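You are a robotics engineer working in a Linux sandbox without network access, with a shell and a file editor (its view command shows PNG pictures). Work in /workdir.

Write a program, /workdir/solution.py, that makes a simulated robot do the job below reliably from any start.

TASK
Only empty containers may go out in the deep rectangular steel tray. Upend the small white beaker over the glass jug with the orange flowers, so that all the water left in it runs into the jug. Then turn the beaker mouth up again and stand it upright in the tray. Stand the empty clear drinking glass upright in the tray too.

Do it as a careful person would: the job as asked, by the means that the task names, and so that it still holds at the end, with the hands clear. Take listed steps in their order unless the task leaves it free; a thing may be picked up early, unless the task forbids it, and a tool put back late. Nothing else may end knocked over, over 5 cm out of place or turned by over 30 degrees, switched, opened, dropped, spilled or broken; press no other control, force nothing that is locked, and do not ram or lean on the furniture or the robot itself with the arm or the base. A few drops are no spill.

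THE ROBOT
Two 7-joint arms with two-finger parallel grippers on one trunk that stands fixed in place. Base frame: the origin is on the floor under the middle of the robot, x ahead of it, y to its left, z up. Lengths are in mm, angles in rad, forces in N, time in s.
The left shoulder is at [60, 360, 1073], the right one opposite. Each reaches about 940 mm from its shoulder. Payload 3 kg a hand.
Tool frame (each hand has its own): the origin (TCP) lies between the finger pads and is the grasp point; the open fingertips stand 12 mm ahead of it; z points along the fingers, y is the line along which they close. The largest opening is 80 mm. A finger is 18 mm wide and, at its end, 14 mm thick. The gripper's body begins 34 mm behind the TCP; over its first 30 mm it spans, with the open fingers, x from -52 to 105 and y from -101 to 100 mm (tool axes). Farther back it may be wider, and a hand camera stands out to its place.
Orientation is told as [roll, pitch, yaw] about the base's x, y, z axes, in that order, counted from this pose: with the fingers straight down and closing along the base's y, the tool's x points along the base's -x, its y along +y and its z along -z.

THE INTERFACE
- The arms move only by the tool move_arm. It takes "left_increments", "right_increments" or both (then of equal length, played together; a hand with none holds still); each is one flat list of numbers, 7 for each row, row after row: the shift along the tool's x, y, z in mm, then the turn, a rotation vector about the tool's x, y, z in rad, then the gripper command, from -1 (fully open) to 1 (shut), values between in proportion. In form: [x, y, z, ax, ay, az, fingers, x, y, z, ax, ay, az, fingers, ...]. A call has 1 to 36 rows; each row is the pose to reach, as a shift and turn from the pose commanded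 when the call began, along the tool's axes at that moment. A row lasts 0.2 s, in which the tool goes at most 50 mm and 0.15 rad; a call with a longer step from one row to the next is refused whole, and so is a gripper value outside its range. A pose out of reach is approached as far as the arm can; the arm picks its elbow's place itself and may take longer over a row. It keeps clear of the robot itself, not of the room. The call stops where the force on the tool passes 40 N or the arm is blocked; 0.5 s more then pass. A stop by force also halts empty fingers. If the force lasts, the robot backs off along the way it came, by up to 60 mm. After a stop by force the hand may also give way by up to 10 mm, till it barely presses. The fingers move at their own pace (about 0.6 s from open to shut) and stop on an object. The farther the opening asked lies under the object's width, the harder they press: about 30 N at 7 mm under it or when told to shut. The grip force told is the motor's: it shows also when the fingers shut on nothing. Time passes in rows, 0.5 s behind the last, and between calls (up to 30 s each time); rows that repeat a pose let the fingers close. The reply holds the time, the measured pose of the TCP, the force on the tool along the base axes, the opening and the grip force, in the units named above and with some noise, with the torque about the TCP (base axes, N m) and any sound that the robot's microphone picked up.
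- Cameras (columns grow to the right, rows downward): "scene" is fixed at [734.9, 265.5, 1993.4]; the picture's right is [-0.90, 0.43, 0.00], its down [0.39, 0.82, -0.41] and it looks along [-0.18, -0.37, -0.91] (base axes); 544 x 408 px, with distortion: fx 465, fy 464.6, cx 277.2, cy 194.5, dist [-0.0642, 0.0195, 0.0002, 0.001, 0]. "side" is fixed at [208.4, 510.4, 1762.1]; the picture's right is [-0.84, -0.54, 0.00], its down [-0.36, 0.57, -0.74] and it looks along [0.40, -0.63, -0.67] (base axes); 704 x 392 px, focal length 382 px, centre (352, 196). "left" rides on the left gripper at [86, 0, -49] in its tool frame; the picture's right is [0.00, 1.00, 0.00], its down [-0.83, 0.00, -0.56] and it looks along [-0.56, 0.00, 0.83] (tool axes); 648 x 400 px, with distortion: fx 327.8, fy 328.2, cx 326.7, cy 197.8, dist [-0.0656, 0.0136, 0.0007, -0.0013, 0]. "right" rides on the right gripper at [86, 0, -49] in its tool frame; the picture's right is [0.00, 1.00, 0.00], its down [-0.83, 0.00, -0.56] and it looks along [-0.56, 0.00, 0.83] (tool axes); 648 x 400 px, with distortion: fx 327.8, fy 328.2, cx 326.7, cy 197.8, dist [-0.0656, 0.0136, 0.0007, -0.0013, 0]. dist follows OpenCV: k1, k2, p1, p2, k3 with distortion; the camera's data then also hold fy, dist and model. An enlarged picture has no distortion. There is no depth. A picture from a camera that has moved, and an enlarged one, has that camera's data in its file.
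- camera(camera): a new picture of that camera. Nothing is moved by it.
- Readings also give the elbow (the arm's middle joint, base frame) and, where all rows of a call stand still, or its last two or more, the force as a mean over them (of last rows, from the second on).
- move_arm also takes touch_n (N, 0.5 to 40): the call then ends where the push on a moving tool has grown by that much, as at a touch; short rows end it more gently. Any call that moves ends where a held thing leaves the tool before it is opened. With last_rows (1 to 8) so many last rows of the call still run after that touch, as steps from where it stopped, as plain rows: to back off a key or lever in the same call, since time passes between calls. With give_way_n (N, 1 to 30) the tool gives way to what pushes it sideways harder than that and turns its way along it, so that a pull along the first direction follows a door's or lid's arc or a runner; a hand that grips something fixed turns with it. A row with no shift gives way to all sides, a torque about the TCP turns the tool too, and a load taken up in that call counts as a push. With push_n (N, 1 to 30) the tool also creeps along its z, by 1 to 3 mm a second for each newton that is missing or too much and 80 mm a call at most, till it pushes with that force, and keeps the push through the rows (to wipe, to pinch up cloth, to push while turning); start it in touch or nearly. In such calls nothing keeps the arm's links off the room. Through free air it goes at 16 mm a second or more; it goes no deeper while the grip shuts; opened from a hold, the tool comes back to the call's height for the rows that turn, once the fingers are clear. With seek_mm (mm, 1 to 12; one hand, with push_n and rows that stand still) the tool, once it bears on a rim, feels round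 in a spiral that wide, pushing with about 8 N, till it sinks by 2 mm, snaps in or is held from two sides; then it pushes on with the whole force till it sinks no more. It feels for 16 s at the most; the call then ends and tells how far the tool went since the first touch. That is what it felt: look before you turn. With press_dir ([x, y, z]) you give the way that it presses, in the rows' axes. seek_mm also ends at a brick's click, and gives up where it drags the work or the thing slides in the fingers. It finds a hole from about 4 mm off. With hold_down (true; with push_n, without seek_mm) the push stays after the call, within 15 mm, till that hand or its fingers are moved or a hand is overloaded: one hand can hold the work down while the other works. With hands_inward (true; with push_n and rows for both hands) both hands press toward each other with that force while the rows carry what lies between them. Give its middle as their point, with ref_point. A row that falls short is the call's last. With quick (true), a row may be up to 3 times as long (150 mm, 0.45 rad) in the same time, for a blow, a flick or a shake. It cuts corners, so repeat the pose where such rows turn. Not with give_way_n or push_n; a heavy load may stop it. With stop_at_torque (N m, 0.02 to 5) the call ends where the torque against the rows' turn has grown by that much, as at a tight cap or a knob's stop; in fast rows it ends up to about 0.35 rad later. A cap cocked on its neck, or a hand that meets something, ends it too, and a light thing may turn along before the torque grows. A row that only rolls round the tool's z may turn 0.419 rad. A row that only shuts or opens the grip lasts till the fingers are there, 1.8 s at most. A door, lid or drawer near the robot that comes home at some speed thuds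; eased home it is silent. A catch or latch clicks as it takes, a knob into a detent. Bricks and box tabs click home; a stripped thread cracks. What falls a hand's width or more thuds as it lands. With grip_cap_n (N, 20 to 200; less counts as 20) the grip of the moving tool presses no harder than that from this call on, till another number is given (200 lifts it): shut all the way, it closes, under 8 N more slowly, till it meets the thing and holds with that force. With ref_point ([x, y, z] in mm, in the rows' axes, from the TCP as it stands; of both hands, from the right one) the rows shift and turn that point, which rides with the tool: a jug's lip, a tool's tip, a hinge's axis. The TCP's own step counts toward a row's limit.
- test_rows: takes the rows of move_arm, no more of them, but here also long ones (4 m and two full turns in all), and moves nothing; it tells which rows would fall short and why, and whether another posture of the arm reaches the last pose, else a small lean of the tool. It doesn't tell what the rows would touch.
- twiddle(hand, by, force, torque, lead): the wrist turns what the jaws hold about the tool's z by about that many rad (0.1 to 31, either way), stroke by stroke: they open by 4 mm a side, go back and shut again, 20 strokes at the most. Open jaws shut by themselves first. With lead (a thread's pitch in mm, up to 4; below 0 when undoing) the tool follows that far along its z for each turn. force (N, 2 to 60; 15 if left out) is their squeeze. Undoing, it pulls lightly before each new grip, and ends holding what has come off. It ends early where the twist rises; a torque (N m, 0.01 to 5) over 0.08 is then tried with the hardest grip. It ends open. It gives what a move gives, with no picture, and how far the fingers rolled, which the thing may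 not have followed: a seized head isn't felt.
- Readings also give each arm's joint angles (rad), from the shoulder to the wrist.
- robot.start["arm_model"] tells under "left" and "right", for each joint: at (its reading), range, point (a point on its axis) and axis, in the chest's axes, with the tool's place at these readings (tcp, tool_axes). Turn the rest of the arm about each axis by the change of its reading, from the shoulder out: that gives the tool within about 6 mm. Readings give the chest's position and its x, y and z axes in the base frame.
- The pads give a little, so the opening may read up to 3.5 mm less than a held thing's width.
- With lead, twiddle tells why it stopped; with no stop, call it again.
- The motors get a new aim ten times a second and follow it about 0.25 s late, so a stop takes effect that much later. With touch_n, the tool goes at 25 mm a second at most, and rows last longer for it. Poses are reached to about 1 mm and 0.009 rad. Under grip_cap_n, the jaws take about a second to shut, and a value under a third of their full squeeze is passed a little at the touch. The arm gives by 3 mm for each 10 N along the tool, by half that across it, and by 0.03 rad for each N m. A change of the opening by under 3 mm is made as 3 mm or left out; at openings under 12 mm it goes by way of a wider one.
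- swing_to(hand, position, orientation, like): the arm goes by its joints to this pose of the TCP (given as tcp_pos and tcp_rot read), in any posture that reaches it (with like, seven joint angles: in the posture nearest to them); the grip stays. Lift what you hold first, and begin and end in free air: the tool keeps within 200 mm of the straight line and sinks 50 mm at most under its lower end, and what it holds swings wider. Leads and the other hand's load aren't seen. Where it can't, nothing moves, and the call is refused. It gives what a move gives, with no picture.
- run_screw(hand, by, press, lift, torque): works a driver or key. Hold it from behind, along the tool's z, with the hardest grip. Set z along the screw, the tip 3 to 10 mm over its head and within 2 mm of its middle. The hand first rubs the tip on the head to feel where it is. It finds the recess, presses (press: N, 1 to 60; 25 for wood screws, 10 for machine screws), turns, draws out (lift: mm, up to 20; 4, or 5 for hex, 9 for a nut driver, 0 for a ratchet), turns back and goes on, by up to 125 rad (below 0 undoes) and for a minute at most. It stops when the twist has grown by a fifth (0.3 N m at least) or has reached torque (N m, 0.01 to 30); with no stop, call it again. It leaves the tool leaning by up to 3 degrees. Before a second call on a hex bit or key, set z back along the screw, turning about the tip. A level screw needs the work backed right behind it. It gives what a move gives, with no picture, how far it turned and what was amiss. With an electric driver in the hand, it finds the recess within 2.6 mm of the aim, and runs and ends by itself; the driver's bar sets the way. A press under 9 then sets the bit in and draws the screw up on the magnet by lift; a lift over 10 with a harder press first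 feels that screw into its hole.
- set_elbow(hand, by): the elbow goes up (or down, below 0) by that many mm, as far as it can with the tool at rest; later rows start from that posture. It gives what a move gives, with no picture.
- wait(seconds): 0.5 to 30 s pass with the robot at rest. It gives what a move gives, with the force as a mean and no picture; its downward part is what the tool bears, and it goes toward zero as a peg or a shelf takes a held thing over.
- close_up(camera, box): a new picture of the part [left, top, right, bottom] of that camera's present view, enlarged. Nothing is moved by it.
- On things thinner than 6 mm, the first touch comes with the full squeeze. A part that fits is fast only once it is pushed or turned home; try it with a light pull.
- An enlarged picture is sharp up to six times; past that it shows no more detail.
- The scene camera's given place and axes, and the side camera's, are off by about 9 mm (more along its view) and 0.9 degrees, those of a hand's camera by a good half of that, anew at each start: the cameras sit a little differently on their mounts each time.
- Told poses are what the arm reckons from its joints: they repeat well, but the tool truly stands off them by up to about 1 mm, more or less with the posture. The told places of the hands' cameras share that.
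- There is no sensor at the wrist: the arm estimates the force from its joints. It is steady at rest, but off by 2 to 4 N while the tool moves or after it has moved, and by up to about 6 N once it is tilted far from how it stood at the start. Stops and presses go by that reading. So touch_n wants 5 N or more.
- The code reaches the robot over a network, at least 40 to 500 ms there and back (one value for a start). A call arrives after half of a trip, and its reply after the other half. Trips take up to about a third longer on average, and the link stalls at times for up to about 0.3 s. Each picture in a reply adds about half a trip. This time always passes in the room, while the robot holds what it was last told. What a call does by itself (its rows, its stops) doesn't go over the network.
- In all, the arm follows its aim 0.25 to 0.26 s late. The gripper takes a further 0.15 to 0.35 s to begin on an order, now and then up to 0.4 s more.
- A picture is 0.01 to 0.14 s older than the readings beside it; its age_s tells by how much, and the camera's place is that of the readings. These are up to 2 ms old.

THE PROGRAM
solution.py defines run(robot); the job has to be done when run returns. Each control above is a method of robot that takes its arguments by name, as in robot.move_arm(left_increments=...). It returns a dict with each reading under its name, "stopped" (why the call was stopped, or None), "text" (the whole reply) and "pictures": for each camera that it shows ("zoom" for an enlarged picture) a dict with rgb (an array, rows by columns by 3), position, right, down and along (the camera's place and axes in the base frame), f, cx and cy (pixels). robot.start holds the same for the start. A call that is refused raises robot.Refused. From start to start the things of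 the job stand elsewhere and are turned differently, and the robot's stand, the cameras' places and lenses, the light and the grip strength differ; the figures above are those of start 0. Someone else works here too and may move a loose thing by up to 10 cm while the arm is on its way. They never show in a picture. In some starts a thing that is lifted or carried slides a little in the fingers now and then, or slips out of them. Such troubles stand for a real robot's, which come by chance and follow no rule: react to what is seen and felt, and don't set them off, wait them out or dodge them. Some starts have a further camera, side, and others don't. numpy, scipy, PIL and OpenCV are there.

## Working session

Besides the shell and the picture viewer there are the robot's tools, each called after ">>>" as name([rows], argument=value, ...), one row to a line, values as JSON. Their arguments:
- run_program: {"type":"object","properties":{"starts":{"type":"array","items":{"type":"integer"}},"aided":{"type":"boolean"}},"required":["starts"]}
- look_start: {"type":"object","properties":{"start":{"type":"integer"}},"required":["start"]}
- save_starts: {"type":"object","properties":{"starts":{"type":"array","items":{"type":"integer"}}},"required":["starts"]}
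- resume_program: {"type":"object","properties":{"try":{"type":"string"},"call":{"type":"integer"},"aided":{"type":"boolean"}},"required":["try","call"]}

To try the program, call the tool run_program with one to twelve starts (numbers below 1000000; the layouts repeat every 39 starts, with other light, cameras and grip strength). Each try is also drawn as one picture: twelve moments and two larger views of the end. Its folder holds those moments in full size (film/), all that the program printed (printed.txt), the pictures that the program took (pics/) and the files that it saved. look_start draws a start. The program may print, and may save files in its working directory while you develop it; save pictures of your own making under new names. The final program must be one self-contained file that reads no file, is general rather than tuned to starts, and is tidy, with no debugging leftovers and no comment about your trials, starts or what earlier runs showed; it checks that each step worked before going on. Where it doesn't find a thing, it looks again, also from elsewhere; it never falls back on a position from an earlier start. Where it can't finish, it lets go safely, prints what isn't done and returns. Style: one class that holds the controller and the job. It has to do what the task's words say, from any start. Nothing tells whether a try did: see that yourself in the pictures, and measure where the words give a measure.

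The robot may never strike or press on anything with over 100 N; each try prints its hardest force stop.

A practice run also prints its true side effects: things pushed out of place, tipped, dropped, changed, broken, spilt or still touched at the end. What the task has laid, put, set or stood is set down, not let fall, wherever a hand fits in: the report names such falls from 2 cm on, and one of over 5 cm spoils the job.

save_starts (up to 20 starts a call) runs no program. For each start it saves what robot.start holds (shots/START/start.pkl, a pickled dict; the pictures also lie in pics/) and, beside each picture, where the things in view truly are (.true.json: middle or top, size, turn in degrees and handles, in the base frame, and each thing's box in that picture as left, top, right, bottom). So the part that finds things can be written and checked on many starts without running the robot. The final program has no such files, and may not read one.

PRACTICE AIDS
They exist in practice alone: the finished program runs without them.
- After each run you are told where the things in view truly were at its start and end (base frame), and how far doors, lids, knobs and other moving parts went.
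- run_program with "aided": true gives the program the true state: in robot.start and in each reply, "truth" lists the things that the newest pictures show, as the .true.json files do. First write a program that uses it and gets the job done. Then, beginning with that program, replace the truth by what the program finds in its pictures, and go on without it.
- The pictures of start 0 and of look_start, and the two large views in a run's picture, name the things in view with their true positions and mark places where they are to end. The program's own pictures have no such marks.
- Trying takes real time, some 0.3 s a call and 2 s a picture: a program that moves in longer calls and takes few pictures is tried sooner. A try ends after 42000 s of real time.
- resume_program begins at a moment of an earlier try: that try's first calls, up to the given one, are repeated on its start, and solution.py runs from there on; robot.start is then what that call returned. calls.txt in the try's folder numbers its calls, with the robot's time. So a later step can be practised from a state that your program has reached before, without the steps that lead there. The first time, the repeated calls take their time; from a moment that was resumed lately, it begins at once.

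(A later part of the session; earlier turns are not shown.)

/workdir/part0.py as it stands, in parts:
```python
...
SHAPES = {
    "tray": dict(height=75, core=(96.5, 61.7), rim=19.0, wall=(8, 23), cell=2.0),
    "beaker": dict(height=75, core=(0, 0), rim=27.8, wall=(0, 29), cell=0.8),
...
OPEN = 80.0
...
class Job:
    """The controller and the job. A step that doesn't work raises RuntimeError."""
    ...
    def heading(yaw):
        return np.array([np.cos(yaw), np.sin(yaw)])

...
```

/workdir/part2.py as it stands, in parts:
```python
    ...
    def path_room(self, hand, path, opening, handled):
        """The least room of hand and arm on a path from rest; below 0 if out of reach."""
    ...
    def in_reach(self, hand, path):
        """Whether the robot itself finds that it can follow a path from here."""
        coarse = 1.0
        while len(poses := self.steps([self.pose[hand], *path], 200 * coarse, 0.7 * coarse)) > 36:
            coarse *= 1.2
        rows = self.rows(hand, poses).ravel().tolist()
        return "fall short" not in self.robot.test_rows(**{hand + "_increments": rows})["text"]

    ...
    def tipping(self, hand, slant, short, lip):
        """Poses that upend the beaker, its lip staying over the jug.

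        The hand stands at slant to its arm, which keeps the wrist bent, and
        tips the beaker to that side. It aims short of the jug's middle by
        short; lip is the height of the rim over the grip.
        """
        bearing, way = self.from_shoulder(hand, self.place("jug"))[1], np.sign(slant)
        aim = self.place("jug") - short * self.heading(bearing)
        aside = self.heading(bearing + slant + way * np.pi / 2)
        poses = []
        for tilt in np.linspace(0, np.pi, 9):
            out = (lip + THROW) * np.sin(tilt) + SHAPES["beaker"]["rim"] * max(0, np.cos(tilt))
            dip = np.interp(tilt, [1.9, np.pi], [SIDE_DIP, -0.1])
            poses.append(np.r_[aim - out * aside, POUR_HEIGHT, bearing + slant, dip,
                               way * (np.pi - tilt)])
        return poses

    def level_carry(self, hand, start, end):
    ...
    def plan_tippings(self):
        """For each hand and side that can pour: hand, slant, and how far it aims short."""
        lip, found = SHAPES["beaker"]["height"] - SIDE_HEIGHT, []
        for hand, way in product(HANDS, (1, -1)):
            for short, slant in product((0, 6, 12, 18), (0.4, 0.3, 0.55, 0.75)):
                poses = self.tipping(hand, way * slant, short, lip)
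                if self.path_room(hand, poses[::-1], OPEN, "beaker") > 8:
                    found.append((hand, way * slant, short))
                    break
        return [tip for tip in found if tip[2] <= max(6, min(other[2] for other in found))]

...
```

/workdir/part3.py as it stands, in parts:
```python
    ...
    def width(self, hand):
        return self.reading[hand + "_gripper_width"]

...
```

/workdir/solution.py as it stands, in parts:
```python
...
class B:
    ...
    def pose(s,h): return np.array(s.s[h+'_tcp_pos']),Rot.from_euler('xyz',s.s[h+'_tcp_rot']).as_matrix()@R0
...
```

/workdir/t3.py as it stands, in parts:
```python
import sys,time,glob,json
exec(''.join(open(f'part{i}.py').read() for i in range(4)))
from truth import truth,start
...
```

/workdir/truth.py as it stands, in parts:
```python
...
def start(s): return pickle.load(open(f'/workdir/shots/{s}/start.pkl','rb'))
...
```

```bash
cd /workdir && cat part0.py part1.py part2.py part3.py > main.py && mkdir -p old && mv part?.py old/ && sed -i "s/exec(''.join(open(f'part{i}.py').read() for i in range(4)))/exec(open('main.py').read())/" t3.py && cat > ed.py <<'E'
def ed(*pairs,f='/workdir/main.py'):
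    s=open(f).read()
    for a,b in zip(pairs[::2],pairs[1::2]):
        assert s.count(a)==1,(s.count(a),a)
        s=s.replace(a,b)
    open(f,'w').write(s)
def fn(name,new,f='/workdir/main.py'):
    import re
    s=open(f).read(); a=s.index('    def %s('%name); m=re.search(r'\n\n(    def |    @|    # ---|\ndef )',s[a:])
    open(f,'w').write(s[:a]+new.strip('\n')+s[a+m.start():])
E
python - <<'E'
from ed import *
ed('wall=(8, 23)','wall=(12, 23)',
'''                               way * (np.pi - tilt)])
        return poses''','''                               way * (np.pi - tilt)])
        poses[0][:2] -= 25 * self.heading(bearing)
        return poses''',
'''                poses = self.tipping(hand, way * slant, short, lip)
                if self.path_room(hand, poses[::-1], OPEN, "beaker") > 8:''','''                path = self.tipping(hand, way * slant, short, lip)[::-1]
                if self.path_room(hand, path, OPEN, "beaker") > 8 and self.in_reach(hand, path):''')
E
cat > dev.py <<'E'


import time as _t, traceback as _tb
np.set_printoptions(precision=2,suppress=True,linewidth=200)
class _Proxy:
    def __init__(s,r): s._r=r; s.start=r.start; s.Refused=r.Refused; s.T={}; s._note(r.start)
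    def _note(s,rep):
        for t in rep.get('truth',[]):
            n={'beaker of detergent':'beaker','glass jug':'jug','wash tray':'tray','tumbler':'glass'}.get(t['name'])
            if n: s.T[n]=t
    def xy(s,n):
        if n not in s.T: return np.full(2,np.nan)
        t=s.T[n]; c=np.array(t.get('centre',t.get('top'))[:2],float)
        return c+24*Job.heading(np.radians(t['yaw'])) if n=='jug' else c
    def __getattr__(s,k):
        def f(**kw):
            rep=getattr(s._r,k)(**kw); s._note(rep)
            if k=='test_rows' and 'every row' not in rep['text']: print('  TEST',rep['text'][:260].replace('\n',' '))
            return rep
        return f
def _wrap(name,after):
    f=getattr(Job,name)
    def g(s,*a,**k):
        try: r=f(s,*a,**k)
        except RuntimeError: after(s,'RAISED',*a,**k); raise
        after(s,r,*a,**k); return r
    setattr(Job,name,g)
def _mv(s,r,h,*a,**k):
    R=s.reading; print('  mv %.0f'%R['time_s'],h[0],s.pose[h],'e%.1f'%norm(s.pose[h][:3]-R[h+'_tcp_pos']),'q',np.array(R[h+'_joint angles']),'F',R[h+'_wrist_force'],'w',s.width(h),r or '',(R['stopped'] or '')[-60:],[(k,v) for k,v in R.items() if k not in s.robot.start and 'joints allow' not in k] or '')
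_wrap('move',_mv); _wrap('grip',_mv)
_wrap('believe',lambda s,r,n,g:print('BEL',n,'sup %.2f'%g['support'],g['place'],'err',g['place']-s.robot.xy(n),'yaw %.0f'%np.degrees(g['yaw'])))
_wrap('guesses',lambda s,r,n,S:print('   gs',n,''.join(x['camera'][:2]+',' for x in S) if len(S)<5 else len(S),[(round(float(g['support']),2),*g['place'].astype(int).tolist()) for g in r[:3]]))
_wrap('plan_tippings',lambda s,r:print('TIP',r))
_wrap('prepare_pour',lambda s,r:print('POUR',r if r=='RAISED' else (r[0],r[1][-1],r[2:])))
_wrap('plan_transfer',lambda s,r,*a:print('TRANSFER',a,r))
_wrap('map_clutter',lambda s,r,*a:np.save('clutter.npy',s.clutter.data))
def run(robot):
    t0=_t.process_time()
    Job(_Proxy(robot)).run(); print('cpu %.0f'%(_t.process_time()-t0)); print(' '*3000)
E
cat main.py dev.py > solution.py; python t3.py | grep -E "STAGE|FAIL|short[1-9]|POUR l"
```

```text
3 | POUR r d0.45 sl0.30 short6 | b r z1135 sl 0.0>-0.2 r577>634 rm 82 12 | g l z1135 sl 0.1>-0.1 r502>700 rm 46 12 | 2s
4 | b r z1135 sl 0.0>0.0 r537>506 rm 27 70 STAGE[ 555. -254.] | POUR l d-0.25 sl-0.40 short0 | b r z1135 sl 0.0>1.0 r506>700 rm 70 12 | g l z1135 sl -0.1>0.1 r532>678 rm 79 12 | 3s
10 | POUR r d0.45 sl0.30 short6 | b r z1135 sl 0.0>0.6 r545>725 rm 25 12 | g l z1135 sl -0.1>1.4 r554>737 rm 73 12 | 2s
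19 | b r z1135 sl 0.0>0.0 r632>558 rm 53 112 STAGE[ 610. -259.] | POUR l d-0.25 sl-0.30 short12 | b r z1135 sl 0.0>-0.4 r558>715 rm 112 12 | g l z1135 sl 0.1>-0.4 r496>739 rm 38 12 | 3s
20 | POUR l d0.45 sl0.75 short0 | b r z1135 sl 0.0>0.0 r309>482 rm 89 12 | g l z1135 sl 0.1>0.1 r455>588 rm 28 12 | 1s
22 | POUR l d-0.25 sl-0.40 short0 | b r z1135 sl 0.0>0.8 r389>579 rm 179 12 | g l z1135 sl -0.1>0.1 r398>481 rm 115 12 | 2s
28 | b l z1135 sl 0.8>0.0 r750>524 rm 25 17 STAGE[561. 516.] | POUR l d-1.06 sl-0.40 short0 | b l z1135 sl 0.0>-0.4 r524>558 rm 17 12 | g l z1135 sl 0.1>0.1 r447>503 rm 48 12 | 2s
32 | b r z1135 sl 1.4>0.0 r608>538 rm 22 111 STAGE[ 588. -253.] | POUR l d-0.25 sl-0.40 short0 | b r z1135 sl 0.0>0.8 r538>695 rm 111 12 | g l z1135 sl 0.1>0.1 r472>578 rm 31 12 | 3s
37 | POUR l d0.55 sl0.75 short0 | b l z1135 sl 0.0>0.2 r581>506 rm 35 12 | g l z1135 sl 0.1>0.1 r461>585 rm 39 11 | 2s
38 | POUR r d0.35 sl0.30 short6 | b r z1135 sl -0.4>0.6 r566>719 rm 30 12 | g l z1135 sl 0.1>-0.1 r541>698 rm 137 12 | 2s
```

>>> run_program(starts=[0], aided=true)

```text
start 0: the program ran to its end; ended at 270 s after 131 calls; force stops 0; side effects: none; picture: runs/009_start0/film.png
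truly, at the start (base frame, mm): beaker of detergent middle [513.0, -121.0, 978.0], turned 5.0 degrees; glass jug middle [858.0, 60.0, 1023.0], turned -93.0 degrees; wash tray top [530.0, 121.0, 944.0], turned -179.0 degrees; tumbler middle [723.0, 78.0, 986.0], turned 164.0 degrees
truly, at the end (base frame, mm): beaker of detergent middle [478.0, 123.0, 982.0], turned 2.0 degrees; glass jug middle [858.0, 60.0, 1023.0], turned -93.0 degrees; wash tray top [530.0, 121.0, 944.0], turned -179.0 degrees; tumbler middle [576.0, 125.0, 990.0], turned 144.0 degrees
truly, parts that move: degreaser spray trigger turns from 0 (shut) to 20 (open) degrees: -0 at the start, -0 to -0 on the way, -0 at the end
```

```bash
cd /workdir && cut -c1-210 runs/009_start0/printed.txt | sed 's/  */ /g' | sed -n '15,200p'
```

```text
 gs tray 12 [(6.99, 531, 121), (4.27, 548, 132), (2.56, 511, 137)]
BEL tray sup 6.99 [531.04 121.67] err [1.04 0.67] yaw -0
 gs beaker 12 [(6.55, 513, -119), (1.25, 712, -391), (1.15, 614, 175)]
BEL beaker sup 6.55 [ 513.73 -119.56] err [0.73 1.44] yaw 0
 gs glass 12 [(4.39, 722, 79), (1.02, 896, -107), (0.67, 837, 12)]
BEL glass sup 4.39 [722.71 79.21] err [-0.29 1.21] yaw 0
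 gs jug 12 [(3.3, 856, 39), (1.18, 605, -611), (0.64, 964, -29)]
BEL jug sup 3.30 [856.27 39.33] err [-0.47 3.3 ] yaw 0
 gs jug ri,le,sc,si, [(1.33, 856, 39), (0.76, 805, 39), (0.63, 960, -22)]
BEL jug sup 1.33 [856.29 39.29] err [-0.45 3.26] yaw 0
 gs beaker ri,le,sc,si, [(2.29, 513, -119), (0.36, 494, -133), (0.25, 497, -94)]
BEL beaker sup 2.28 [ 513.43 -119.7 ] err [0.43 1.3 ] yaw 0
TIP [('right', 0.4, 0), ('left', 0.75, 0), ('left', -0.4, 0)]
POUR ('right', array([ 511.14, -122.82, 991.99, 0.94, 0.25, 3.14]), (0.4, 0))
 mv 122 r [ 476.72 -169.68 1250. 0.94 0.25 2.36] e1.4 q [ 0.53 -0.72 -0.13 2.61 1.56 0.46 0.57] F [-1.6, 1.8, -4.1] w 80.0 
 mv 124 r [ 476.72 -169.68 1086.99 0.94 0.25 3.14] e1.0 q [ 0.6 -0.49 -0.3 2.75 2.06 0.62 0.66] F [-0.6, 3.5, -0.7] w 80.0 
 gs beaker ri, [(0.78, 512, -119), (0.11, 520, -64), (0.1, 548, -178)]
BEL beaker sup 0.78 [ 513.04 -119.56] err [0.04 1.44] yaw 0
 mv 127 r [ 476.34 -169.54 1006.83 0.94 0.25 3.14] e0.6 q [ 0.57 -0.28 -0.33 2.79 2.21 0.81 0.44] F [-1.4, 2.2, -3.5] w 80.0 
 gs beaker ri, [(0.78, 512, -119), (0.17, 502, -140), (0.12, 476, -77)]
BEL beaker sup 0.78 [ 512.59 -119.38] err [-0.41 1.62] yaw 0
 mv 128 r [ 475.88 -169.36 1006.83 0.94 0.25 3.14] e1.1 q [ 0.58 -0.28 -0.33 2.79 2.21 0.81 0.44] F [-0.3, 2.2, -4.6] w 80.0 
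 mv 132 r [ 510.29 -122.5 991.99 0.94 0.25 3.14] e0.6 q [ 0.62 -0.1 -0.28 2.65 2.35 0.85 0.4 ] F [-0.2, 0.8, -3.4] w 80.0 
 mv 134 r [ 510.29 -122.5 991.99 0.94 0.25 3.14] e0.7 q [ 0.62 -0.1 -0.28 2.65 2.35 0.85 0.4 ] F [-0.2, 0.9, -3.4] w 54.3 [('left_mean force', [-0.1, 0.68, 0.01]), ('right_mean force', [-0.09
 mv 140 r [ 855.15 10.05 1230. 0.86 0.25 3.14] e0.9 q [ 0.63 0.71 -0.35 1.07 1.61 0.53 1.64] F [-0.3, 3.6, -4.5] w 53.6 
 gs jug sc, [(0.49, 855, 39), (0.38, 845, 60), (0.12, 864, -9)]
BEL jug sup 0.49 [855.67 39.28] err [-1.07 3.25] yaw 0
 mv 142 r [ 885.12 14.19 1230. 0.87 0.25 2.75] e0.2 q [ 0.57 0.89 -0.37 0.81 1.52 0.58 1.42] F [-1.5, 3.7, -3.4] w 53.6 
 mv 150 r [ 879.58 18.91 1230. 0.87 0.23 1.18] e0.6 q [ 0.59 0.86 -0.37 0.85 1.57 0.56 -0.21] F [-1.1, 2.5, -3.8] w 53.6 
 mv 155 r [ 855.67 39.28 1230. 0.87 -0.1 0. ] e0.5 q [ 0.54 0.75 -0.18 1.03 2.23 0.56 -2.13] F [0.5, 3.4, -3.3] w 53.6 [('left_mean force', [0.7, -0.23, 0.38]), ('right_mean force', [0.49, 
 mv 167 r [ 510.29 -122.5 1230. 0.94 0.25 3.14] e1.7 q [ 0.72 -0.53 -0.21 2.48 1.8 0.36 1.12] F [-1.0, 1.0, -2.6] w 53.6 
 mv 170 r [ 510.29 -122.5 1016.99 0.94 0.25 3.14] e0.6 q [ 0.62 -0.16 -0.26 2.64 2.31 0.78 0.46] F [-0.3, 1.1, -3.0] w 53.6 
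 mv 175 r [ 510.1 -122.3 988.6 0.94 0.25 3.14] e0.0 q [ 0.61 -0.09 -0.27 2.65 2.35 0.86 0.39] F [1.1, 0.9, -0.9] w 53.6 True ose now lies on the row's line, as far along as the tool got [('sto
 mv 177 r [ 510.1 -122.3 988.6 0.94 0.25 3.14] e1.2 q [ 0.61 -0.09 -0.27 2.65 2.35 0.86 0.39] F [1.0, 1.0, -1.5] w 80.0 [('left_mean force', [-0.22, 0.2, 0.65]), ('right_mean force', [1.07, 
 mv 180 r [ 475.69 -169.16 1086.99 0.94 0.25 3.14] e0.8 q [ 0.56 -0.5 -0.25 2.75 2.06 0.62 0.69] F [3.0, 2.8, -3.6] w 80.0 
 gs beaker ri, [(0.77, 511, -119), (0.11, 543, -179), (0.11, 520, -63)]
BEL beaker sup 0.77 [ 512.01 -119.19] err [-0.99 1.81] yaw 0
 mv 190 r [ 300. -330. 1430. 0.2 1.57 0. ] e0.5 q [ 0.26 -0.68 -0.06 1.72 -0.04 2.11 -0.01] F [1.1, 1.4, -1.1] w 80.0 
 gs tray ri,le,sc,si, [(2.35, 530, 122), (0.7, 471, 123), (0.56, 496, 91)]
BEL tray sup 2.34 [529.49 122.63] err [-0.51 1.63] yaw -0
 gs beaker ri,le,sc,si, [(2.21, 512, -119), (0.34, 493, -132), (0.26, 496, -93)]
BEL beaker sup 2.21 [ 512.25 -119.2 ] err [-0.75 1.8 ] yaw 0
TRANSFER ('beaker', array([477.47, 122.9 ]), 944.0) ('right', array([ 512.25, -119.2 , 992. , 0.49, 1.57, 0. ]), array([477.47, 122.9 , 996. , 0.46, 1.57, 0. ]), np.float64(1135.0))
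 mv 200 r [ 512.25 -119.2 1135. 0.49 1.57 0. ] e0.6 q [ 0.36 -0.14 0.12 2.07 0.02 1.22 -0.01] F [-1.3, 1.4, -0.3] w 80.0 
 mv 201 r [ 529.9 -109.8 1063. 0.49 1.57 0. ] e0.5 q [ 0.36 -0.04 0.13 2.14 0. 1.04 -0.01] F [-0.7, 1.8, -0.2] w 80.0 
 gs beaker ri, [(0.74, 513, -120), (0.17, 500, -65)]
BEL beaker sup 0.73 [ 512.97 -120.24] err [-0.03 0.76] yaw 0
 mv 203 r [ 512.97 -120.24 1037. 0.49 1.57 0. ] e1.0 q [ 0.36 -0.06 0.13 2.24 0.02 0.97 -0.02] F [-1.4, 2.6, 1.0] w 80.0 
 mv 205 r [ 512.97 -120.24 992. 0.49 1.57 0. ] e0.7 q [ 0.36 -0.01 0.13 2.3 0. 0.85 0.01] F [1.0, 1.6, -0.2] w 80.0 
 mv 208 r [ 512.97 -120.24 992. 0.49 1.57 0. ] e0.7 q [ 0.36 -0.01 0.13 2.3 0. 0.85 0.01] F [1.3, 1.4, 0.0] w 54.5 [('left_mean force', [1.13, 0.39, 0.16]), ('right_mean force', [1.1, 1.
 mv 210 r [ 512.97 -120.24 1135. 0.49 1.57 0. ] e0.3 q [ 0.35 -0.15 0.13 2.07 0.02 1.22 -0.02] F [-0.2, 2.6, -1.7] w 54.5 
 mv 213 r [ 477.47 122.9 1135. 0.46 1.57 0. ] e0.7 q [ 0.57 0.27 0.33 1.57 -0.09 1.32 0.46] F [1.4, 0.7, -0.5] w 54.5 
 gs tray sc, [(0.5, 531, 123), (0.36, 553, 123), (0.15, 555, 87)]
BEL tray sup 0.49 [530.55 122.8 ] err [0.55 1.8 ] yaw 0
 mv 216 r [ 477.47 122.9 1021. 0.46 1.57 0. ] e0.8 q [ 0.57 0.33 0.32 1.77 -0.12 1.06 0.48] F [-1.4, 1.2, 0.1] w 54.5 
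 mv 220 r [477.3 123.4 996.4 0.46 1.57 0. ] e0.0 q [ 0.57 0.36 0.32 1.8 -0.13 1. 0.48] F [0.9, 0.9, 0.7] w 54.5 True ose now lies on the row's line, as far along as the tool got [('stopped in
 mv 222 r [477.3 123.4 996.4 0.46 1.57 0. ] e0.0 q [ 0.57 0.36 0.32 1.8 -0.13 1. 0.48] F [0.6, 0.9, 0.5] w 72.5 [('left_mean force', [0.87, 1.53, -0.25]), ('right_mean force', [0.89, 0.95, 
 mv 224 r [ 477.3 123.4 1135. 0.46 1.57 0. ] e0.5 q [ 0.57 0.26 0.33 1.58 -0.09 1.32 0.46] F [-0.7, 0.4, -3.0] w 72.5 
 gs beaker ri, [(0.75, 476, 123), (0.23, 534, 90), (0.18, 533, 129)]
BEL beaker sup 0.75 [476.91 123.09] err [-1.09 0.09] yaw 0
 mv 229 r [ 300. -330. 1430. 0.2 1.57 0. ] e1.4 q [ 0.35 -0.69 -0.1 1.72 -0.07 2.1 0.04] F [0.1, 2.5, -1.7] w 80.0 
 gs tray ri,le,sc,si, [(2.37, 529, 122), (0.74, 566, 120), (0.67, 471, 122)]
BEL tray sup 2.36 [530.04 122.76] err [0.04 1.76] yaw -0
 gs glass ri,le,sc,si, [(1.38, 722, 79), (0.44, 751, 91), (0.43, 775, -8)]
BEL glass sup 1.37 [722.82 79.24] err [-0.18 1.24] yaw 0
TRANSFER ('glass', array([574.1 , 122.51]), 944.0) ('left', array([ 737.25, 113.31, 1009. , -0.4 , 1.57, 0. ]), array([ 595.98, 152.35, 1013. , -0.63, 1.57, 0. ]), np.float64(1135.0))
 mv 239 l [ 737.25 113.31 1135. -0.4 1.57 0. ] e0.7 q [ 0.32 0.58 0.04 1.07 -0.02 1.49 -0.04] F [1.4, 2.8, 1.8] w 40.0 
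 mv 241 l [ 755.66 105.51 1080. -0.4 1.57 0. ] e0.7 q [ 0.33 0.67 0.04 1.07 -0.03 1.41 -0.04] F [0.0, 1.0, 0.8] w 40.0 
 gs glass le, [(0.6, 721, 78), (0.23, 744, 138), (0.06, 773, 74)]
BEL glass sup 0.59 [721.66 78.63] err [-1.34 0.63] yaw 0
 mv 243 l [ 736.09 112.7 1054. -0.4 1.57 0. ] e0.9 q [ 0.32 0.58 0.04 1.29 -0.03 1.28 -0.04] F [0.5, 1.1, 0.6] w 40.0 
 mv 245 l [ 736.09 112.7 1009. -0.4 1.57 0. ] e0.7 q [ 0.32 0.6 0.04 1.37 -0.03 1.17 -0.03] F [0.8, 0.4, 0.2] w 40.0 
 mv 247 l [ 736.09 112.7 1009. -0.4 1.57 0. ] e2.3 q [ 0.31 0.59 0.05 1.37 -0.02 1.18 -0.04] F [0.5, -0.9, 3.1] w 4.4 [('left_mean force', [0.51, -0.66, 2.05]), ('right_mean force', [-1.65,
 mv 249 l [ 736.09 112.7 1135. -0.4 1.57 0. ] e2.5 q [ 0.33 0.58 0.05 1.08 -0.04 1.49 -0.04] F [0.2, 0.6, -3.7] w 4.1 
 mv 252 l [ 595.98 152.35 1135. -0.63 1.57 0. ] e0.8 q [ 0.29 0.04 0.09 1.85 -0. 1.25 -0.25] F [-0.1, 1.0, -3.5] w 4.1 
 gs tray sc, [(0.22, 530, 115), (0.14, 558, 121), (0.08, 490, 109)]
 gs tray sc,si, [(0.38, 482, 142), (0.26, 526, 111), (0.18, 486, 108)]
 gs tray sc,si,ri, [(0.88, 527, 114), (0.53, 483, 145), (0.32, 481, 113)]
BEL tray sup 0.77 [528.15 117.23] err [-1.85 -3.77] yaw 1
 mv 256 l [ 595.98 152.35 1038. -0.63 1.57 0. ] e0.5 q [ 0.28 0.11 0.09 2.02 -0.01 1.01 -0.26] F [-1.0, -0.3, -1.9] w 4.1 
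 mv 260 l [ 596.3 152.1 1017. -0.63 1.57 0. ] e0.0 q [ 0.28 0.14 0.09 2.04 -0.01 0.96 -0.26] F [0.4, 0.2, -1.0] w 3.2 True ose now lies on the row's line, as far along as the tool got [('stop
 mv 262 l [ 596.3 152.6 1016.6 -0.63 1.57 0. ] e0.0 q [ 0.28 0.14 0.09 2.04 -0. 0.98 -0.26] F [-0.2, 0.6, -1.2] w 3.2 True ose now lies on the row's line, as far along as the tool got [('sto
 mv 263 l [ 596.3 152.6 1016.6 -0.63 1.57 0. ] e0.2 q [ 0.28 0.14 0.09 2.04 -0.01 0.97 -0.26] F [-0.3, 1.0, 0.5] w 24.4 [('left_mean force', [-0.43, 0.86, 0.27]), ('right_mean force', [0.17,
 mv 265 l [ 596.3 152.6 1135. -0.63 1.57 0. ] e0.5 q [ 0.28 0.04 0.09 1.85 -0. 1.25 -0.26] F [1.6, 2.4, 0.1] w 24.4 
 gs glass le, [(0.67, 575, 125), (0.15, 573, 148), (0.1, 549, 137)]
BEL glass sup 0.66 [575.51 125.34] err [-0.49 0.34] yaw 0
 mv 270 l [ 300. 330. 1430. -0.2 1.57 -0. ] e0.5 q [ 0.15 -0.68 -0.01 1.72 -0.01 2.1 -0.07] F [0.1, -0.2, 0.1] w 80.0 
Done: the beaker is emptied and stands in the tray with the glass.
cpu 60
 
```

View /workdir/runs/009_start0/film.png

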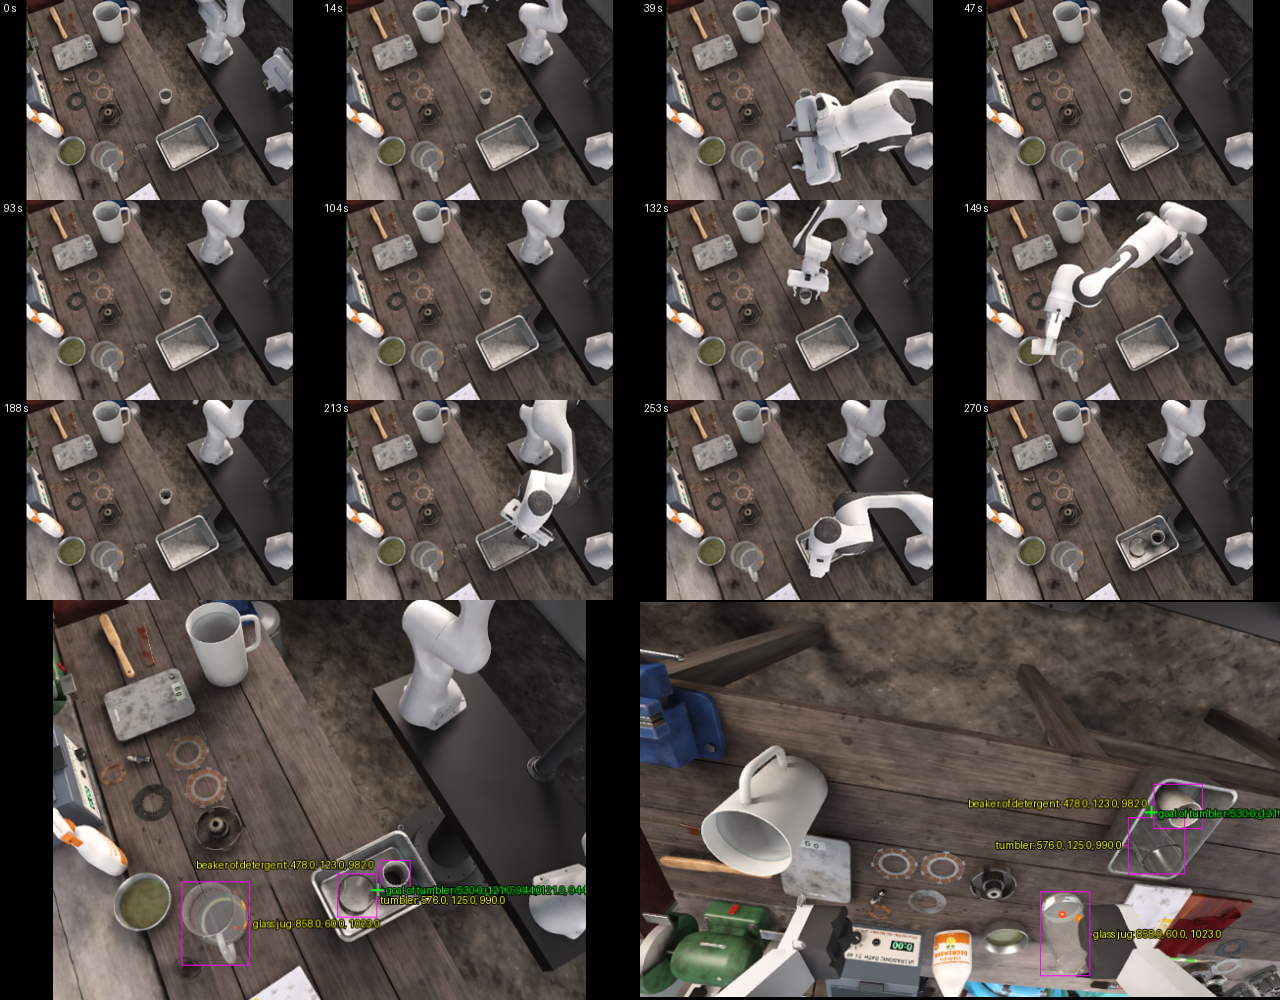

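>>> run_program(starts=[4,5,7,9,10,14,19,20,22,23,28,36], aided=true)

```text
start 4: the program ran to its end; ended at 158 s after 107 calls; force stops 0; side effects: none; picture: runs/010_start4/film.png
truly, at the start (base frame, mm): beaker of detergent middle [576.0, -209.0, 978.0], turned -80.0 degrees; glass jug middle [890.0, 46.0, 1023.0], turned 106.0 degrees; wash tray top [626.0, 50.0, 944.0], turned 126.0 degrees; tumbler middle [590.0, 329.0, 986.0], turned -114.0 degrees
truly, at the end (base frame, mm): beaker of detergent middle [576.0, -209.0, 978.0], turned -80.0 degrees; glass jug middle [890.0, 46.0, 1023.0], turned 106.0 degrees; wash tray top [626.0, 50.0, 944.0], turned 126.0 degrees; tumbler middle [590.0, 329.0, 986.0], turned -114.0 degrees

start 5: the program ran to its end; ended at 222 s after 124 calls; force stops 0; side effects: none; picture: runs/010_start5/film.png
truly, at the start (base frame, mm): beaker of detergent middle [562.0, -405.0, 978.0], turned -8.0 degrees; glass jug middle [855.0, -31.0, 1023.0], turned 177.0 degrees; wash tray top [581.0, -74.0, 944.0], turned -169.0 degrees; tumbler middle [572.0, 276.0, 986.0], turned -67.0 degrees
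truly, at the end (base frame, mm): beaker of detergent middle [631.0, -62.0, 982.0], turned 37.0 degrees; glass jug middle [855.0, -31.0, 1023.0], turned 177.0 degrees; wash tray top [581.0, -74.0, 944.0], turned -169.0 degrees; tumbler middle [540.0, -81.0, 990.0], turned -102.0 degrees
truly, parts that move: degreaser spray trigger turns from 0 (shut) to 20 (open) degrees: -0 at the start, -0 to -0 on the way, -0 at the end; start key of the bath slides from 0 (shut) to 2 (open) mm: -0 at the start, -0 to -0 on the way, -0 at the end

start 7: the program ran to its end; ended at 269 s after 139 calls; force stops 0; side effects: none; picture: runs/010_start7/film.png
truly, at the start (base frame, mm): beaker of detergent middle [488.0, -368.0, 978.0], turned -159.0 degrees; glass jug middle [753.0, 49.0, 1023.0], turned -79.0 degrees; wash tray top [492.0, -183.0, 944.0], turned -89.0 degrees; tumbler middle [534.0, 371.0, 986.0], turned -29.0 degrees; steel wash tray middle [492.0, -183.0, 977.0], turned -89.0 degrees
truly, at the end (base frame, mm): beaker of detergent middle [493.0, -234.0, 982.0], turned -172.0 degrees; glass jug middle [753.0, 49.0, 1023.0], turned -79.0 degrees; wash tray top [492.0, -183.0, 944.0], turned -89.0 degrees; tumbler middle [494.0, -137.0, 990.0], turned -74.0 degrees
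truly, parts that move: degreaser spray trigger turns from 0 (shut) to 20 (open) degrees: -0 at the start, -0 to -0 on the way, -0 at the end; parts scale tare button slides from 0 (shut) to 2 (open) mm: -0 at the start, -0 to -0 on the way, -0 at the end

start 9: the program ran to its end; ended at 229 s after 132 calls; force stops 0; side effects: none; picture: runs/010_start9/film.png
truly, at the start (base frame, mm): beaker of detergent middle [534.0, -327.0, 978.0], turned -44.0 degrees; glass jug middle [855.0, 22.0, 1023.0], turned 93.0 degrees; wash tray top [590.0, -28.0, 944.0], turned 170.0 degrees; tumbler middle [517.0, 251.0, 986.0], turned 102.0 degrees
truly, at the end (base frame, mm): beaker of detergent middle [643.0, -37.0, 982.0], turned -18.0 degrees; glass jug middle [855.0, 22.0, 1023.0], turned 93.0 degrees; wash tray top [590.0, -28.0, 944.0], turned 170.0 degrees; tumbler middle [549.0, -19.0, 990.0], turned 67.0 degrees
truly, parts that move: degreaser spray trigger turns from 0 (shut) to 20 (open) degrees: -0 at the start, -0 to -0 on the way, -0 at the end; parts scale tare button slides from 0 (shut) to 2 (open) mm: -0 at the start, -0 to -0 on the way, -0 at the end

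start 10: the program ran to its end; ended at 222 s after 127 calls; force stops 0; side effects: none; picture: runs/010_start10/film.png
truly, at the start (base frame, mm): beaker of detergent middle [540.0, -101.0, 978.0], turned 5.0 degrees; glass jug middle [910.0, -45.0, 1023.0], turned 88.0 degrees; wash tray top [740.0, -50.0, 944.0], turned -92.0 degrees; tumbler middle [558.0, 120.0, 986.0], turned -108.0 degrees
truly, at the end (base frame, mm): beaker of detergent middle [737.0, -101.0, 982.0], turned 29.0 degrees; glass jug middle [910.0, -45.0, 1023.0], turned 88.0 degrees; wash tray top [740.0, -50.0, 944.0], turned -92.0 degrees; tumbler middle [739.0, -5.0, 990.0], turned -25.0 degrees
truly, parts that move: degreaser spray trigger turns from 0 (shut) to 20 (open) degrees: -0 at the start, -0 to -0 on the way, -0 at the end

start 14: the program ran to its end; ended at 253 s after 130 calls; force stops 0; side effects: none; picture: runs/010_start14/film.png
truly, at the start (base frame, mm): beaker of detergent middle [347.0, -156.0, 978.0], turned 84.0 degrees; glass jug middle [867.0, -17.0, 1023.0], turned 178.0 degrees; wash tray top [526.0, -101.0, 944.0], turned 178.0 degrees; tumbler middle [350.0, 65.0, 986.0], turned -32.0 degrees
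truly, at the end (base frame, mm): beaker of detergent middle [577.0, -102.0, 982.0], turned 109.0 degrees; glass jug middle [867.0, -17.0, 1023.0], turned 178.0 degrees; wash tray top [526.0, -101.0, 944.0], turned 178.0 degrees; tumbler middle [484.0, -99.0, 990.0], turned -33.0 degrees
truly, parts that move: degreaser spray trigger turns from 0 (shut) to 20 (open) degrees: -0 at the start, -0 to -0 on the way, -0 at the end; phone side key slides from 0 (shut) to 1 (open) mm: -0 at the start, -0 to -0 on the way, -0 at the end

start 19: the program ran to its end; ended at 297 s after 165 calls; force stops 0; side effects: none; picture: runs/010_start19/film.png
truly, at the start (base frame, mm): beaker of detergent middle [675.0, -214.0, 978.0], turned 137.0 degrees; glass jug middle [920.0, 62.0, 1023.0], turned -90.0 degrees; wash tray top [694.0, 41.0, 944.0], turned 166.0 degrees; tumbler middle [553.0, 310.0, 986.0], turned 127.0 degrees
truly, at the end (base frame, mm): beaker of detergent middle [644.0, 54.0, 982.0], turned 141.0 degrees; glass jug middle [920.0, 62.0, 1023.0], turned -90.0 degrees; wash tray top [694.0, 41.0, 944.0], turned 166.0 degrees; tumbler middle [732.0, 26.0, 990.0], turned 85.0 degrees
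truly, parts that move: degreaser spray trigger turns from 0 (shut) to 20 (open) degrees: -0 at the start, -0 to -0 on the way, -0 at the end; parts scale tare button slides from 0 (shut) to 2 (open) mm: -0 at the start, -0 to -0 on the way, -0 at the end; phone side key slides from 0 (shut) to 1 (open) mm: -0 at the start, -0 to -0 on the way, -0 at the end; start key of the bath slides from 0 (shut) to 2 (open) mm: -0 at the start, -0 to -0 on the way, -0 at the end; time dial of the bath turns from 0 (shut) to 108 (open) degrees: 0 at the start, 0 to 0 on the way, 0 at the end

start 20: the program ran to its end; ended at 235 s after 138 calls; force stops 0; side effects: none; picture: runs/010_start20/film.png
truly, at the start (base frame, mm): beaker of detergent middle [367.0, -318.0, 978.0], turned -62.0 degrees; glass jug middle [817.0, 15.0, 1023.0], turned -11.0 degrees; wash tray top [466.0, -25.0, 944.0], turned 9.0 degrees; tumbler middle [469.0, 164.0, 986.0], turned -27.0 degrees
truly, at the end (base frame, mm): beaker of detergent middle [413.0, -31.0, 982.0], turned -27.0 degrees; glass jug middle [817.0, 15.0, 1023.0], turned -11.0 degrees; wash tray top [466.0, -25.0, 944.0], turned 9.0 degrees; tumbler middle [508.0, -21.0, 990.0], turned -41.0 degrees
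truly, parts that move: degreaser spray trigger turns from 0 (shut) to 20 (open) degrees: -0 at the start, -0 to -0 on the way, -0 at the end; parts scale tare button slides from 0 (shut) to 2 (open) mm: -0 at the start, -0 to -0 on the way, -0 at the end

start 22: the program ran to its end; ended at 344 s after 155 calls; force stops 0; side effects: none; picture: runs/010_start22/film.png
truly, at the start (base frame, mm): beaker of detergent middle [449.0, -368.0, 978.0], turned -82.0 degrees; glass jug middle [903.0, 105.0, 1023.0], turned 13.0 degrees; wash tray top [486.0, 50.0, 944.0], turned -62.0 degrees; tumbler middle [457.0, 364.0, 986.0], turned -52.0 degrees; steel wash tray middle [486.0, 50.0, 977.0], turned -62.0 degrees; empty clutch basket middle [640.0, -165.0, 966.0], turned -90.0 degrees
truly, at the end (base frame, mm): beaker of detergent middle [511.0, 3.0, 982.0], turned 5.0 degrees; glass jug middle [903.0, 105.0, 1023.0], turned 13.0 degrees; wash tray top [486.0, 50.0, 944.0], turned -62.0 degrees; tumbler middle [466.0, 92.0, 990.0], turned -76.0 degrees
truly, parts that move: degreaser spray trigger turns from 0 (shut) to 20 (open) degrees: -0 at the start, -0 to -0 on the way, -0 at the end; parts scale tare button slides from 0 (shut) to 2 (open) mm: -0 at the start, -0 to -0 on the way, -0 at the end; start key of the bath slides from 0 (shut) to 2 (open) mm: -0 at the start, -0 to -0 on the way, -0 at the end; phone side key slides from 0 (shut) to 1 (open) mm: -0 at the start, -0 to -0 on the way, -0 at the end; lid of the ultrasonic bath turns from 0 (shut) to 100 (open) degrees: -0 at the start, -0 to -0 on the way, -0 at the end; time dial of the bath turns from 0 (shut) to 108 (open) degrees: 0 at the start, 0 to 0 on the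 way, 0 at the end

start 23: the program ran to its end; ended at 260 s after 150 calls; force stops 0; side effects: detergent cup tipped; picture: runs/010_start23/film.png
truly, at the start (base frame, mm): beaker of detergent middle [690.0, -19.0, 978.0], turned 134.0 degrees; glass jug middle [837.0, 23.0, 1023.0], turned 171.0 degrees; wash tray top [517.0, 101.0, 944.0], turned 94.0 degrees; tumbler middle [621.0, 316.0, 986.0], turned 34.0 degrees
truly, at the end (base frame, mm): beaker of detergent middle [502.0, -112.0, 966.0], turned -107.0 degrees; glass jug middle [837.0, 23.0, 1023.0], turned 171.0 degrees; wash tray top [517.0, 101.0, 944.0], turned 94.0 degrees; tumbler middle [512.0, 143.0, 990.0], turned 2.0 degrees
truly, parts that move: degreaser spray trigger turns from 0 (shut) to 20 (open) degrees: -0 at the start, -0 to -0 on the way, -0 at the end

start 28: the program ran to its end; ended at 284 s after 155 calls; force stops 0; side effects: none; picture: runs/010_start28/film.png
truly, at the start (base frame, mm): beaker of detergent middle [737.0, 36.0, 978.0], turned -115.0 degrees; glass jug middle [882.0, 122.0, 1023.0], turned -178.0 degrees; wash tray top [515.0, 95.0, 944.0], turned 95.0 degrees; tumbler middle [505.0, 394.0, 986.0], turned 124.0 degrees
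truly, at the end (base frame, mm): beaker of detergent middle [519.0, 44.0, 982.0], turned 167.0 degrees; glass jug middle [882.0, 122.0, 1023.0], turned -178.0 degrees; wash tray top [515.0, 95.0, 944.0], turned 95.0 degrees; tumbler middle [509.0, 136.0, 990.0], turned 91.0 degrees
truly, parts that move: degreaser spray trigger turns from 0 (shut) to 20 (open) degrees: -0 at the start, -0 to -0 on the way, -0 at the end

start 36: the program ran to its end; ended at 214 s after 135 calls; force stops 0; side effects: none; picture: runs/010_start36/film.png
truly, at the start (base frame, mm): beaker of detergent middle [357.0, -271.0, 978.0], turned -131.0 degrees; glass jug middle [632.0, -112.0, 1023.0], turned -62.0 degrees; wash tray top [388.0, -118.0, 944.0], turned 180.0 degrees; tumbler middle [317.0, 165.0, 986.0], turned -21.0 degrees
truly, at the end (base frame, mm): beaker of detergent middle [324.0, -348.0, 978.0], turned -121.0 degrees; glass jug middle [632.0, -112.0, 1023.0], turned -62.0 degrees; wash tray top [388.0, -118.0, 944.0], turned 180.0 degrees; tumbler middle [317.0, 165.0, 986.0], turned -21.0 degrees
truly, parts that move: degreaser spray trigger turns from 0 (shut) to 20 (open) degrees: -0 at the start, -0 to -0 on the way, -0 at the end
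```

```bash
cd /workdir && cat > rep.py <<'E'
import sys,glob,re
for d in sorted(glob.glob(f'runs/{int(sys.argv[1]):03d}_*'),key=lambda d:int(d.split('start')[1])):
    L=open(d+'/printed.txt').read().splitlines(); s=int(d.split('start')[1]); o=[]
    for l in L:
        m=re.match(r'\s+gs (\w+) \d+ \[\(([\d.]+).*?\), \(([\d.]+)',l)
        if m and m[1]!='tray' and float(m[2])<2*float(m[3]): o.append(f'{m[1][0]}{m[2]}/{m[3]}')
        if l.startswith('POUR'): o.append('pour '+l[7]+re.sub(r'.*\]\), ','',l))
        if l.startswith('TRANSFER') and '940.0)' in l: o.append('stage' if not l.endswith('None') else '-')
        if l.startswith(('Trouble','Not done','Traceback')) or 'Error' in l: o.append('\n     '+l[:170])
        if l.startswith('Done'): o.append('DONE')
    e=[max(abs(float(x)) for x in m.split()) for m in re.findall(r'err \[(.*?)\]','\n'.join(L))]
    print(s,f'({s%39})' if s>38 else '','T%d'%sum('TEST' in l for l in L),'maxerr %.0f'%max(e,default=0),*o)
E
python rep.py 10
```

```text
4  T0 maxerr 2 - - - pour IPOUR RAISED 
     Trouble: no hand can bring the beaker over the jug. - - - pour IPOUR RAISED 
     Trouble: no hand can bring the beaker over the jug. - - - pour IPOUR RAISED 
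     Trouble: no hand can bring the beaker over the jug. - - - pour IPOUR RAISED 
     Trouble: no hand can bring the beaker over the jug. - - - pour IPOUR RAISED 
     Trouble: no hand can bring the beaker over the jug. 
     Not done: emptying the beaker into the jug; standing the beaker in the tray; standing the glass in the tray.
5  T0 maxerr 3 pour r(0.4, 0)) DONE
7  T0 maxerr 2 pour r(0.4, 0)) 
     Trouble: the beaker is not in the fingers. DONE
9  T6 maxerr 3 pour l(0.75, 0)) DONE
10  T0 maxerr 3 pour r(0.3, 6)) DONE
14  T0 maxerr 4 pour r(-0.75, 0)) DONE
19  T0 maxerr 2 j1.63/0.91 stage pour l(-0.3, 12)) 
     Trouble: the beaker is not seen where it was expected. DONE
20  T8 maxerr 3 pour r(0.4, 0)) DONE
22  T0 maxerr 5 pour l(-0.4, 0)) 
     Trouble: the left arm stopped: stopped in row 17 (left hand): the arm was blocked (forearm on something outside); the commanded pose is now the measured one. pour l(-0.4, 0)) DONE
23  T0 maxerr 124 stage pour r(0.4, 0)) 
     Trouble: the beaker is not in the fingers. DONE
28  T0 maxerr 2 stage pour l(-0.4, 0)) 
     Trouble: the glass is not seen where it was expected. DONE
36  T8 maxerr 3 pour r(0.4, 0)) 
     Trouble: the beaker is not seen where it was expected. 
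     Trouble: no hand can bring the beaker into the tray. 
     Trouble: no hand can bring the beaker into the tray. 
     Trouble: no hand can bring the beaker into the tray. 
     Trouble: no hand can bring the beaker into the tray. 
     Not done: standing the beaker in the tray; standing the glass in the tray.
```

```bash
cd /workdir && cat > lg.sh <<'E'
#!/bin/bash
# lg.sh run start pattern before after
grep -m${6:-1} -B$4 -A$5 -E "$3" runs/$(printf %03d $1)_start$2/printed.txt | sed -e 's/  */ /g' -e "s/\[('left_mean.*//" -e 's/ose now lies.*//' | cut -c1-${W:-200}; echo ----
E
chmod +x lg.sh; W=420 ./lg.sh 10 23 Trouble 7 12; W=420 ./lg.sh 10 7 Trouble 5 8; grep -n "stopped\|thud\|sound" runs/010_start23/calls.txt | cut -c1-300 | head; ls runs/010_start23
```

```text
 mv 206 r [ 563.57 -78.9 1063. 1.68 1.57 0. ] e0.8 q [ 0.45 0.09 0.07 1.97 -0.01 1.07 -1.16] F [-1.2, -1.1, 1.5] w 80.0 
 gs beaker ri, [(0.77, 565, -97), (0.18, 559, -41), (0.13, 518, -44)]
BEL beaker sup 0.77 [565.85 -98.08] err [-1.15 1.92] yaw 0
 mv 208 r [ 565.85 -98.08 1037. 1.68 1.57 0. ] e1.3 q [ 0.42 0.1 0.05 2.04 0. 1. -1.2 ] F [-0.4, 1.1, 0.7] w 80.0 
 mv 210 r [565.85 -98.08 992. 1.68 1.57 0. ] e0.6 q [ 0.42 0.15 0.06 2.09 -0.01 0.9 -1.2 ] F [0.5, 0.6, 3.2] w 80.0 
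 mv 212 r [565.85 -98.08 992. 1.68 1.57 0. ] e0.6 q [ 0.42 0.15 0.06 2.09 -0.01 0.9 -1.19] F [-0.3, 0.7, 2.8] w 55.4 
 mv 214 r [ 565.8 -98. 1087.8 1.68 1.57 0. ] e0.0 q [ 0.42 0.06 0.06 1.96 -0. 1.14 -1.2 ] F [-0.3, 0.0, 0.2] w 0.0 RAISED ng left the tool; the commanded pose is now the measured one [('stopped in row 6 (right hand)', 'the held thing left the tool; the commanded pose is now the measured one')]
Trouble: the beaker is not in the fingers.
 mv 218 r [ 300. -330. 1430. 0.2 1.57 0. ] e0.8 q [ 0.09 -0.68 0.02 1.72 0.02 2.11 -0.09] F [-0.4, 1.2, 1.8] w 0.0 
 mv 219 r [ 300. -330. 1430. 0.2 1.57 0. ] e1.2 q [ 0.09 -0.68 0.02 1.72 0.02 2.11 -0.09] F [-0.5, 1.0, 2.4] w 79.8 
 gs tray ri,le,sc,si, [(2.95, 516, 101), (0.9, 466, 97), (0.85, 548, 67)]
BEL tray sup 2.94 [516.04 101.06] err [-0.96 0.06] yaw -87
 gs beaker ri,le,sc,si, [(0.74, 468, 11), (0.66, 578, 13), (0.31, 463, -80)]
BEL beaker sup 0.74 [468.13 11.84] err [-33.87 123.84] yaw 0
 gs beaker ri,le,sc,si, [(0.68, 467, 12), (0.41, 578, 13), (0.26, 489, -74)]
BEL beaker sup 0.67 [467.81 12.11] err [-34.19 124.11] yaw 0
 gs tray ri,le,sc,si, [(2.95, 514, 101), (0.94, 466, 96), (0.76, 547, 135)]
BEL tray sup 2.93 [515.78 101.06] err [-1.22 0.06] yaw -87
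 gs glass ri,le,sc,si, [(2.49, 618, 314), (0.21, 560, 257), (0.17, 694, 293)]
BEL glass sup 2.45 [618.71 315.16] err [-2.29 -0.84] yaw 0
----
BEL beaker sup 0.74 [ 485.11 -372.1 ] err [-0.89 0.9 ] yaw 0
 mv 186 r [ 485.11 -372.1 1037. 1.57 1.57 0. ] e0.8 q [ 0.52 -0.38 -0.53 2.51 -0.23 0.97 -1.42] F [-0.6, -0.2, -2.3] w 79.9 
 mv 188 r [ 485.11 -372.1 992. 1.57 1.57 0. ] e0.6 q [ 0.53 -0.3 -0.56 2.57 -0.21 0.84 -1.44] F [1.2, 0.5, -0.1] w 79.9 
 mv 190 r [ 485.11 -372.1 992. 1.57 1.57 0. ] e0.7 q [ 0.53 -0.3 -0.56 2.57 -0.21 0.84 -1.44] F [0.9, 0.6, -0.3] w 55.1 
 mv 192 r [ 484.4 -371.7 1091.9 1.57 1.57 0. ] e0.0 q [ 0.53 -0.45 -0.5 2.42 -0.24 1.13 -1.41] F [0.0, -0.6, -2.2] w 0.0 RAISED ng left the tool; the commanded pose is now the measured one [('stopped in row 6 (right hand)', 'the held thing left the tool; the commanded pose is now the measured one')]
Trouble: the beaker is not in the fingers.
 mv 195 r [ 300. -330. 1430. 0.2 1.57 0. ] e0.4 q [ 0.14 -0.68 -0.01 1.72 -0.01 2.1 -0.07] F [0.4, 0.6, -1.3] w 0.0 
 mv 197 r [ 300. -330. 1430. 0.2 1.57 0. ] e0.5 q [ 0.14 -0.68 -0.01 1.72 -0.01 2.1 -0.07] F [0.0, 0.8, -1.3] w 79.9 
 gs tray ri,le,sc,si, [(2.92, 491, -182), (0.83, 491, -226), (0.59, 522, -144)]
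BEL tray sup 2.92 [ 491.67 -182.11] err [-0.33 0.89] yaw -88
 gs beaker ri,sc,si, [(2.24, 486, -370), (0.54, 545, -268), (0.34, 474, -318)]
BEL beaker sup 2.17 [ 486.07 -370.99] err [0.07 0.01] yaw 0
TRANSFER ('beaker', array([ 492.93, -234.17]), 944.0) ('right', array([ 486.07, -370.99, 992. , 1.17, 1.57, 0. ]), array([ 492.93, -234.17, 996. , 1.08, 1.57, 0. ]), np.float64(1135.0))
 mv 205 r [ 486.07 -370.99 1135. 1.17 1.57 0. ] e1.9 q [ 0.4 -0.45 -0.37 2.33 -0.17 1.24 -1.05] F [0.2, -1.0, -0.5] w 79.9 
----
calls.txt
clutter.npy
film
film.png
pics
printed.txt
solution.py
```

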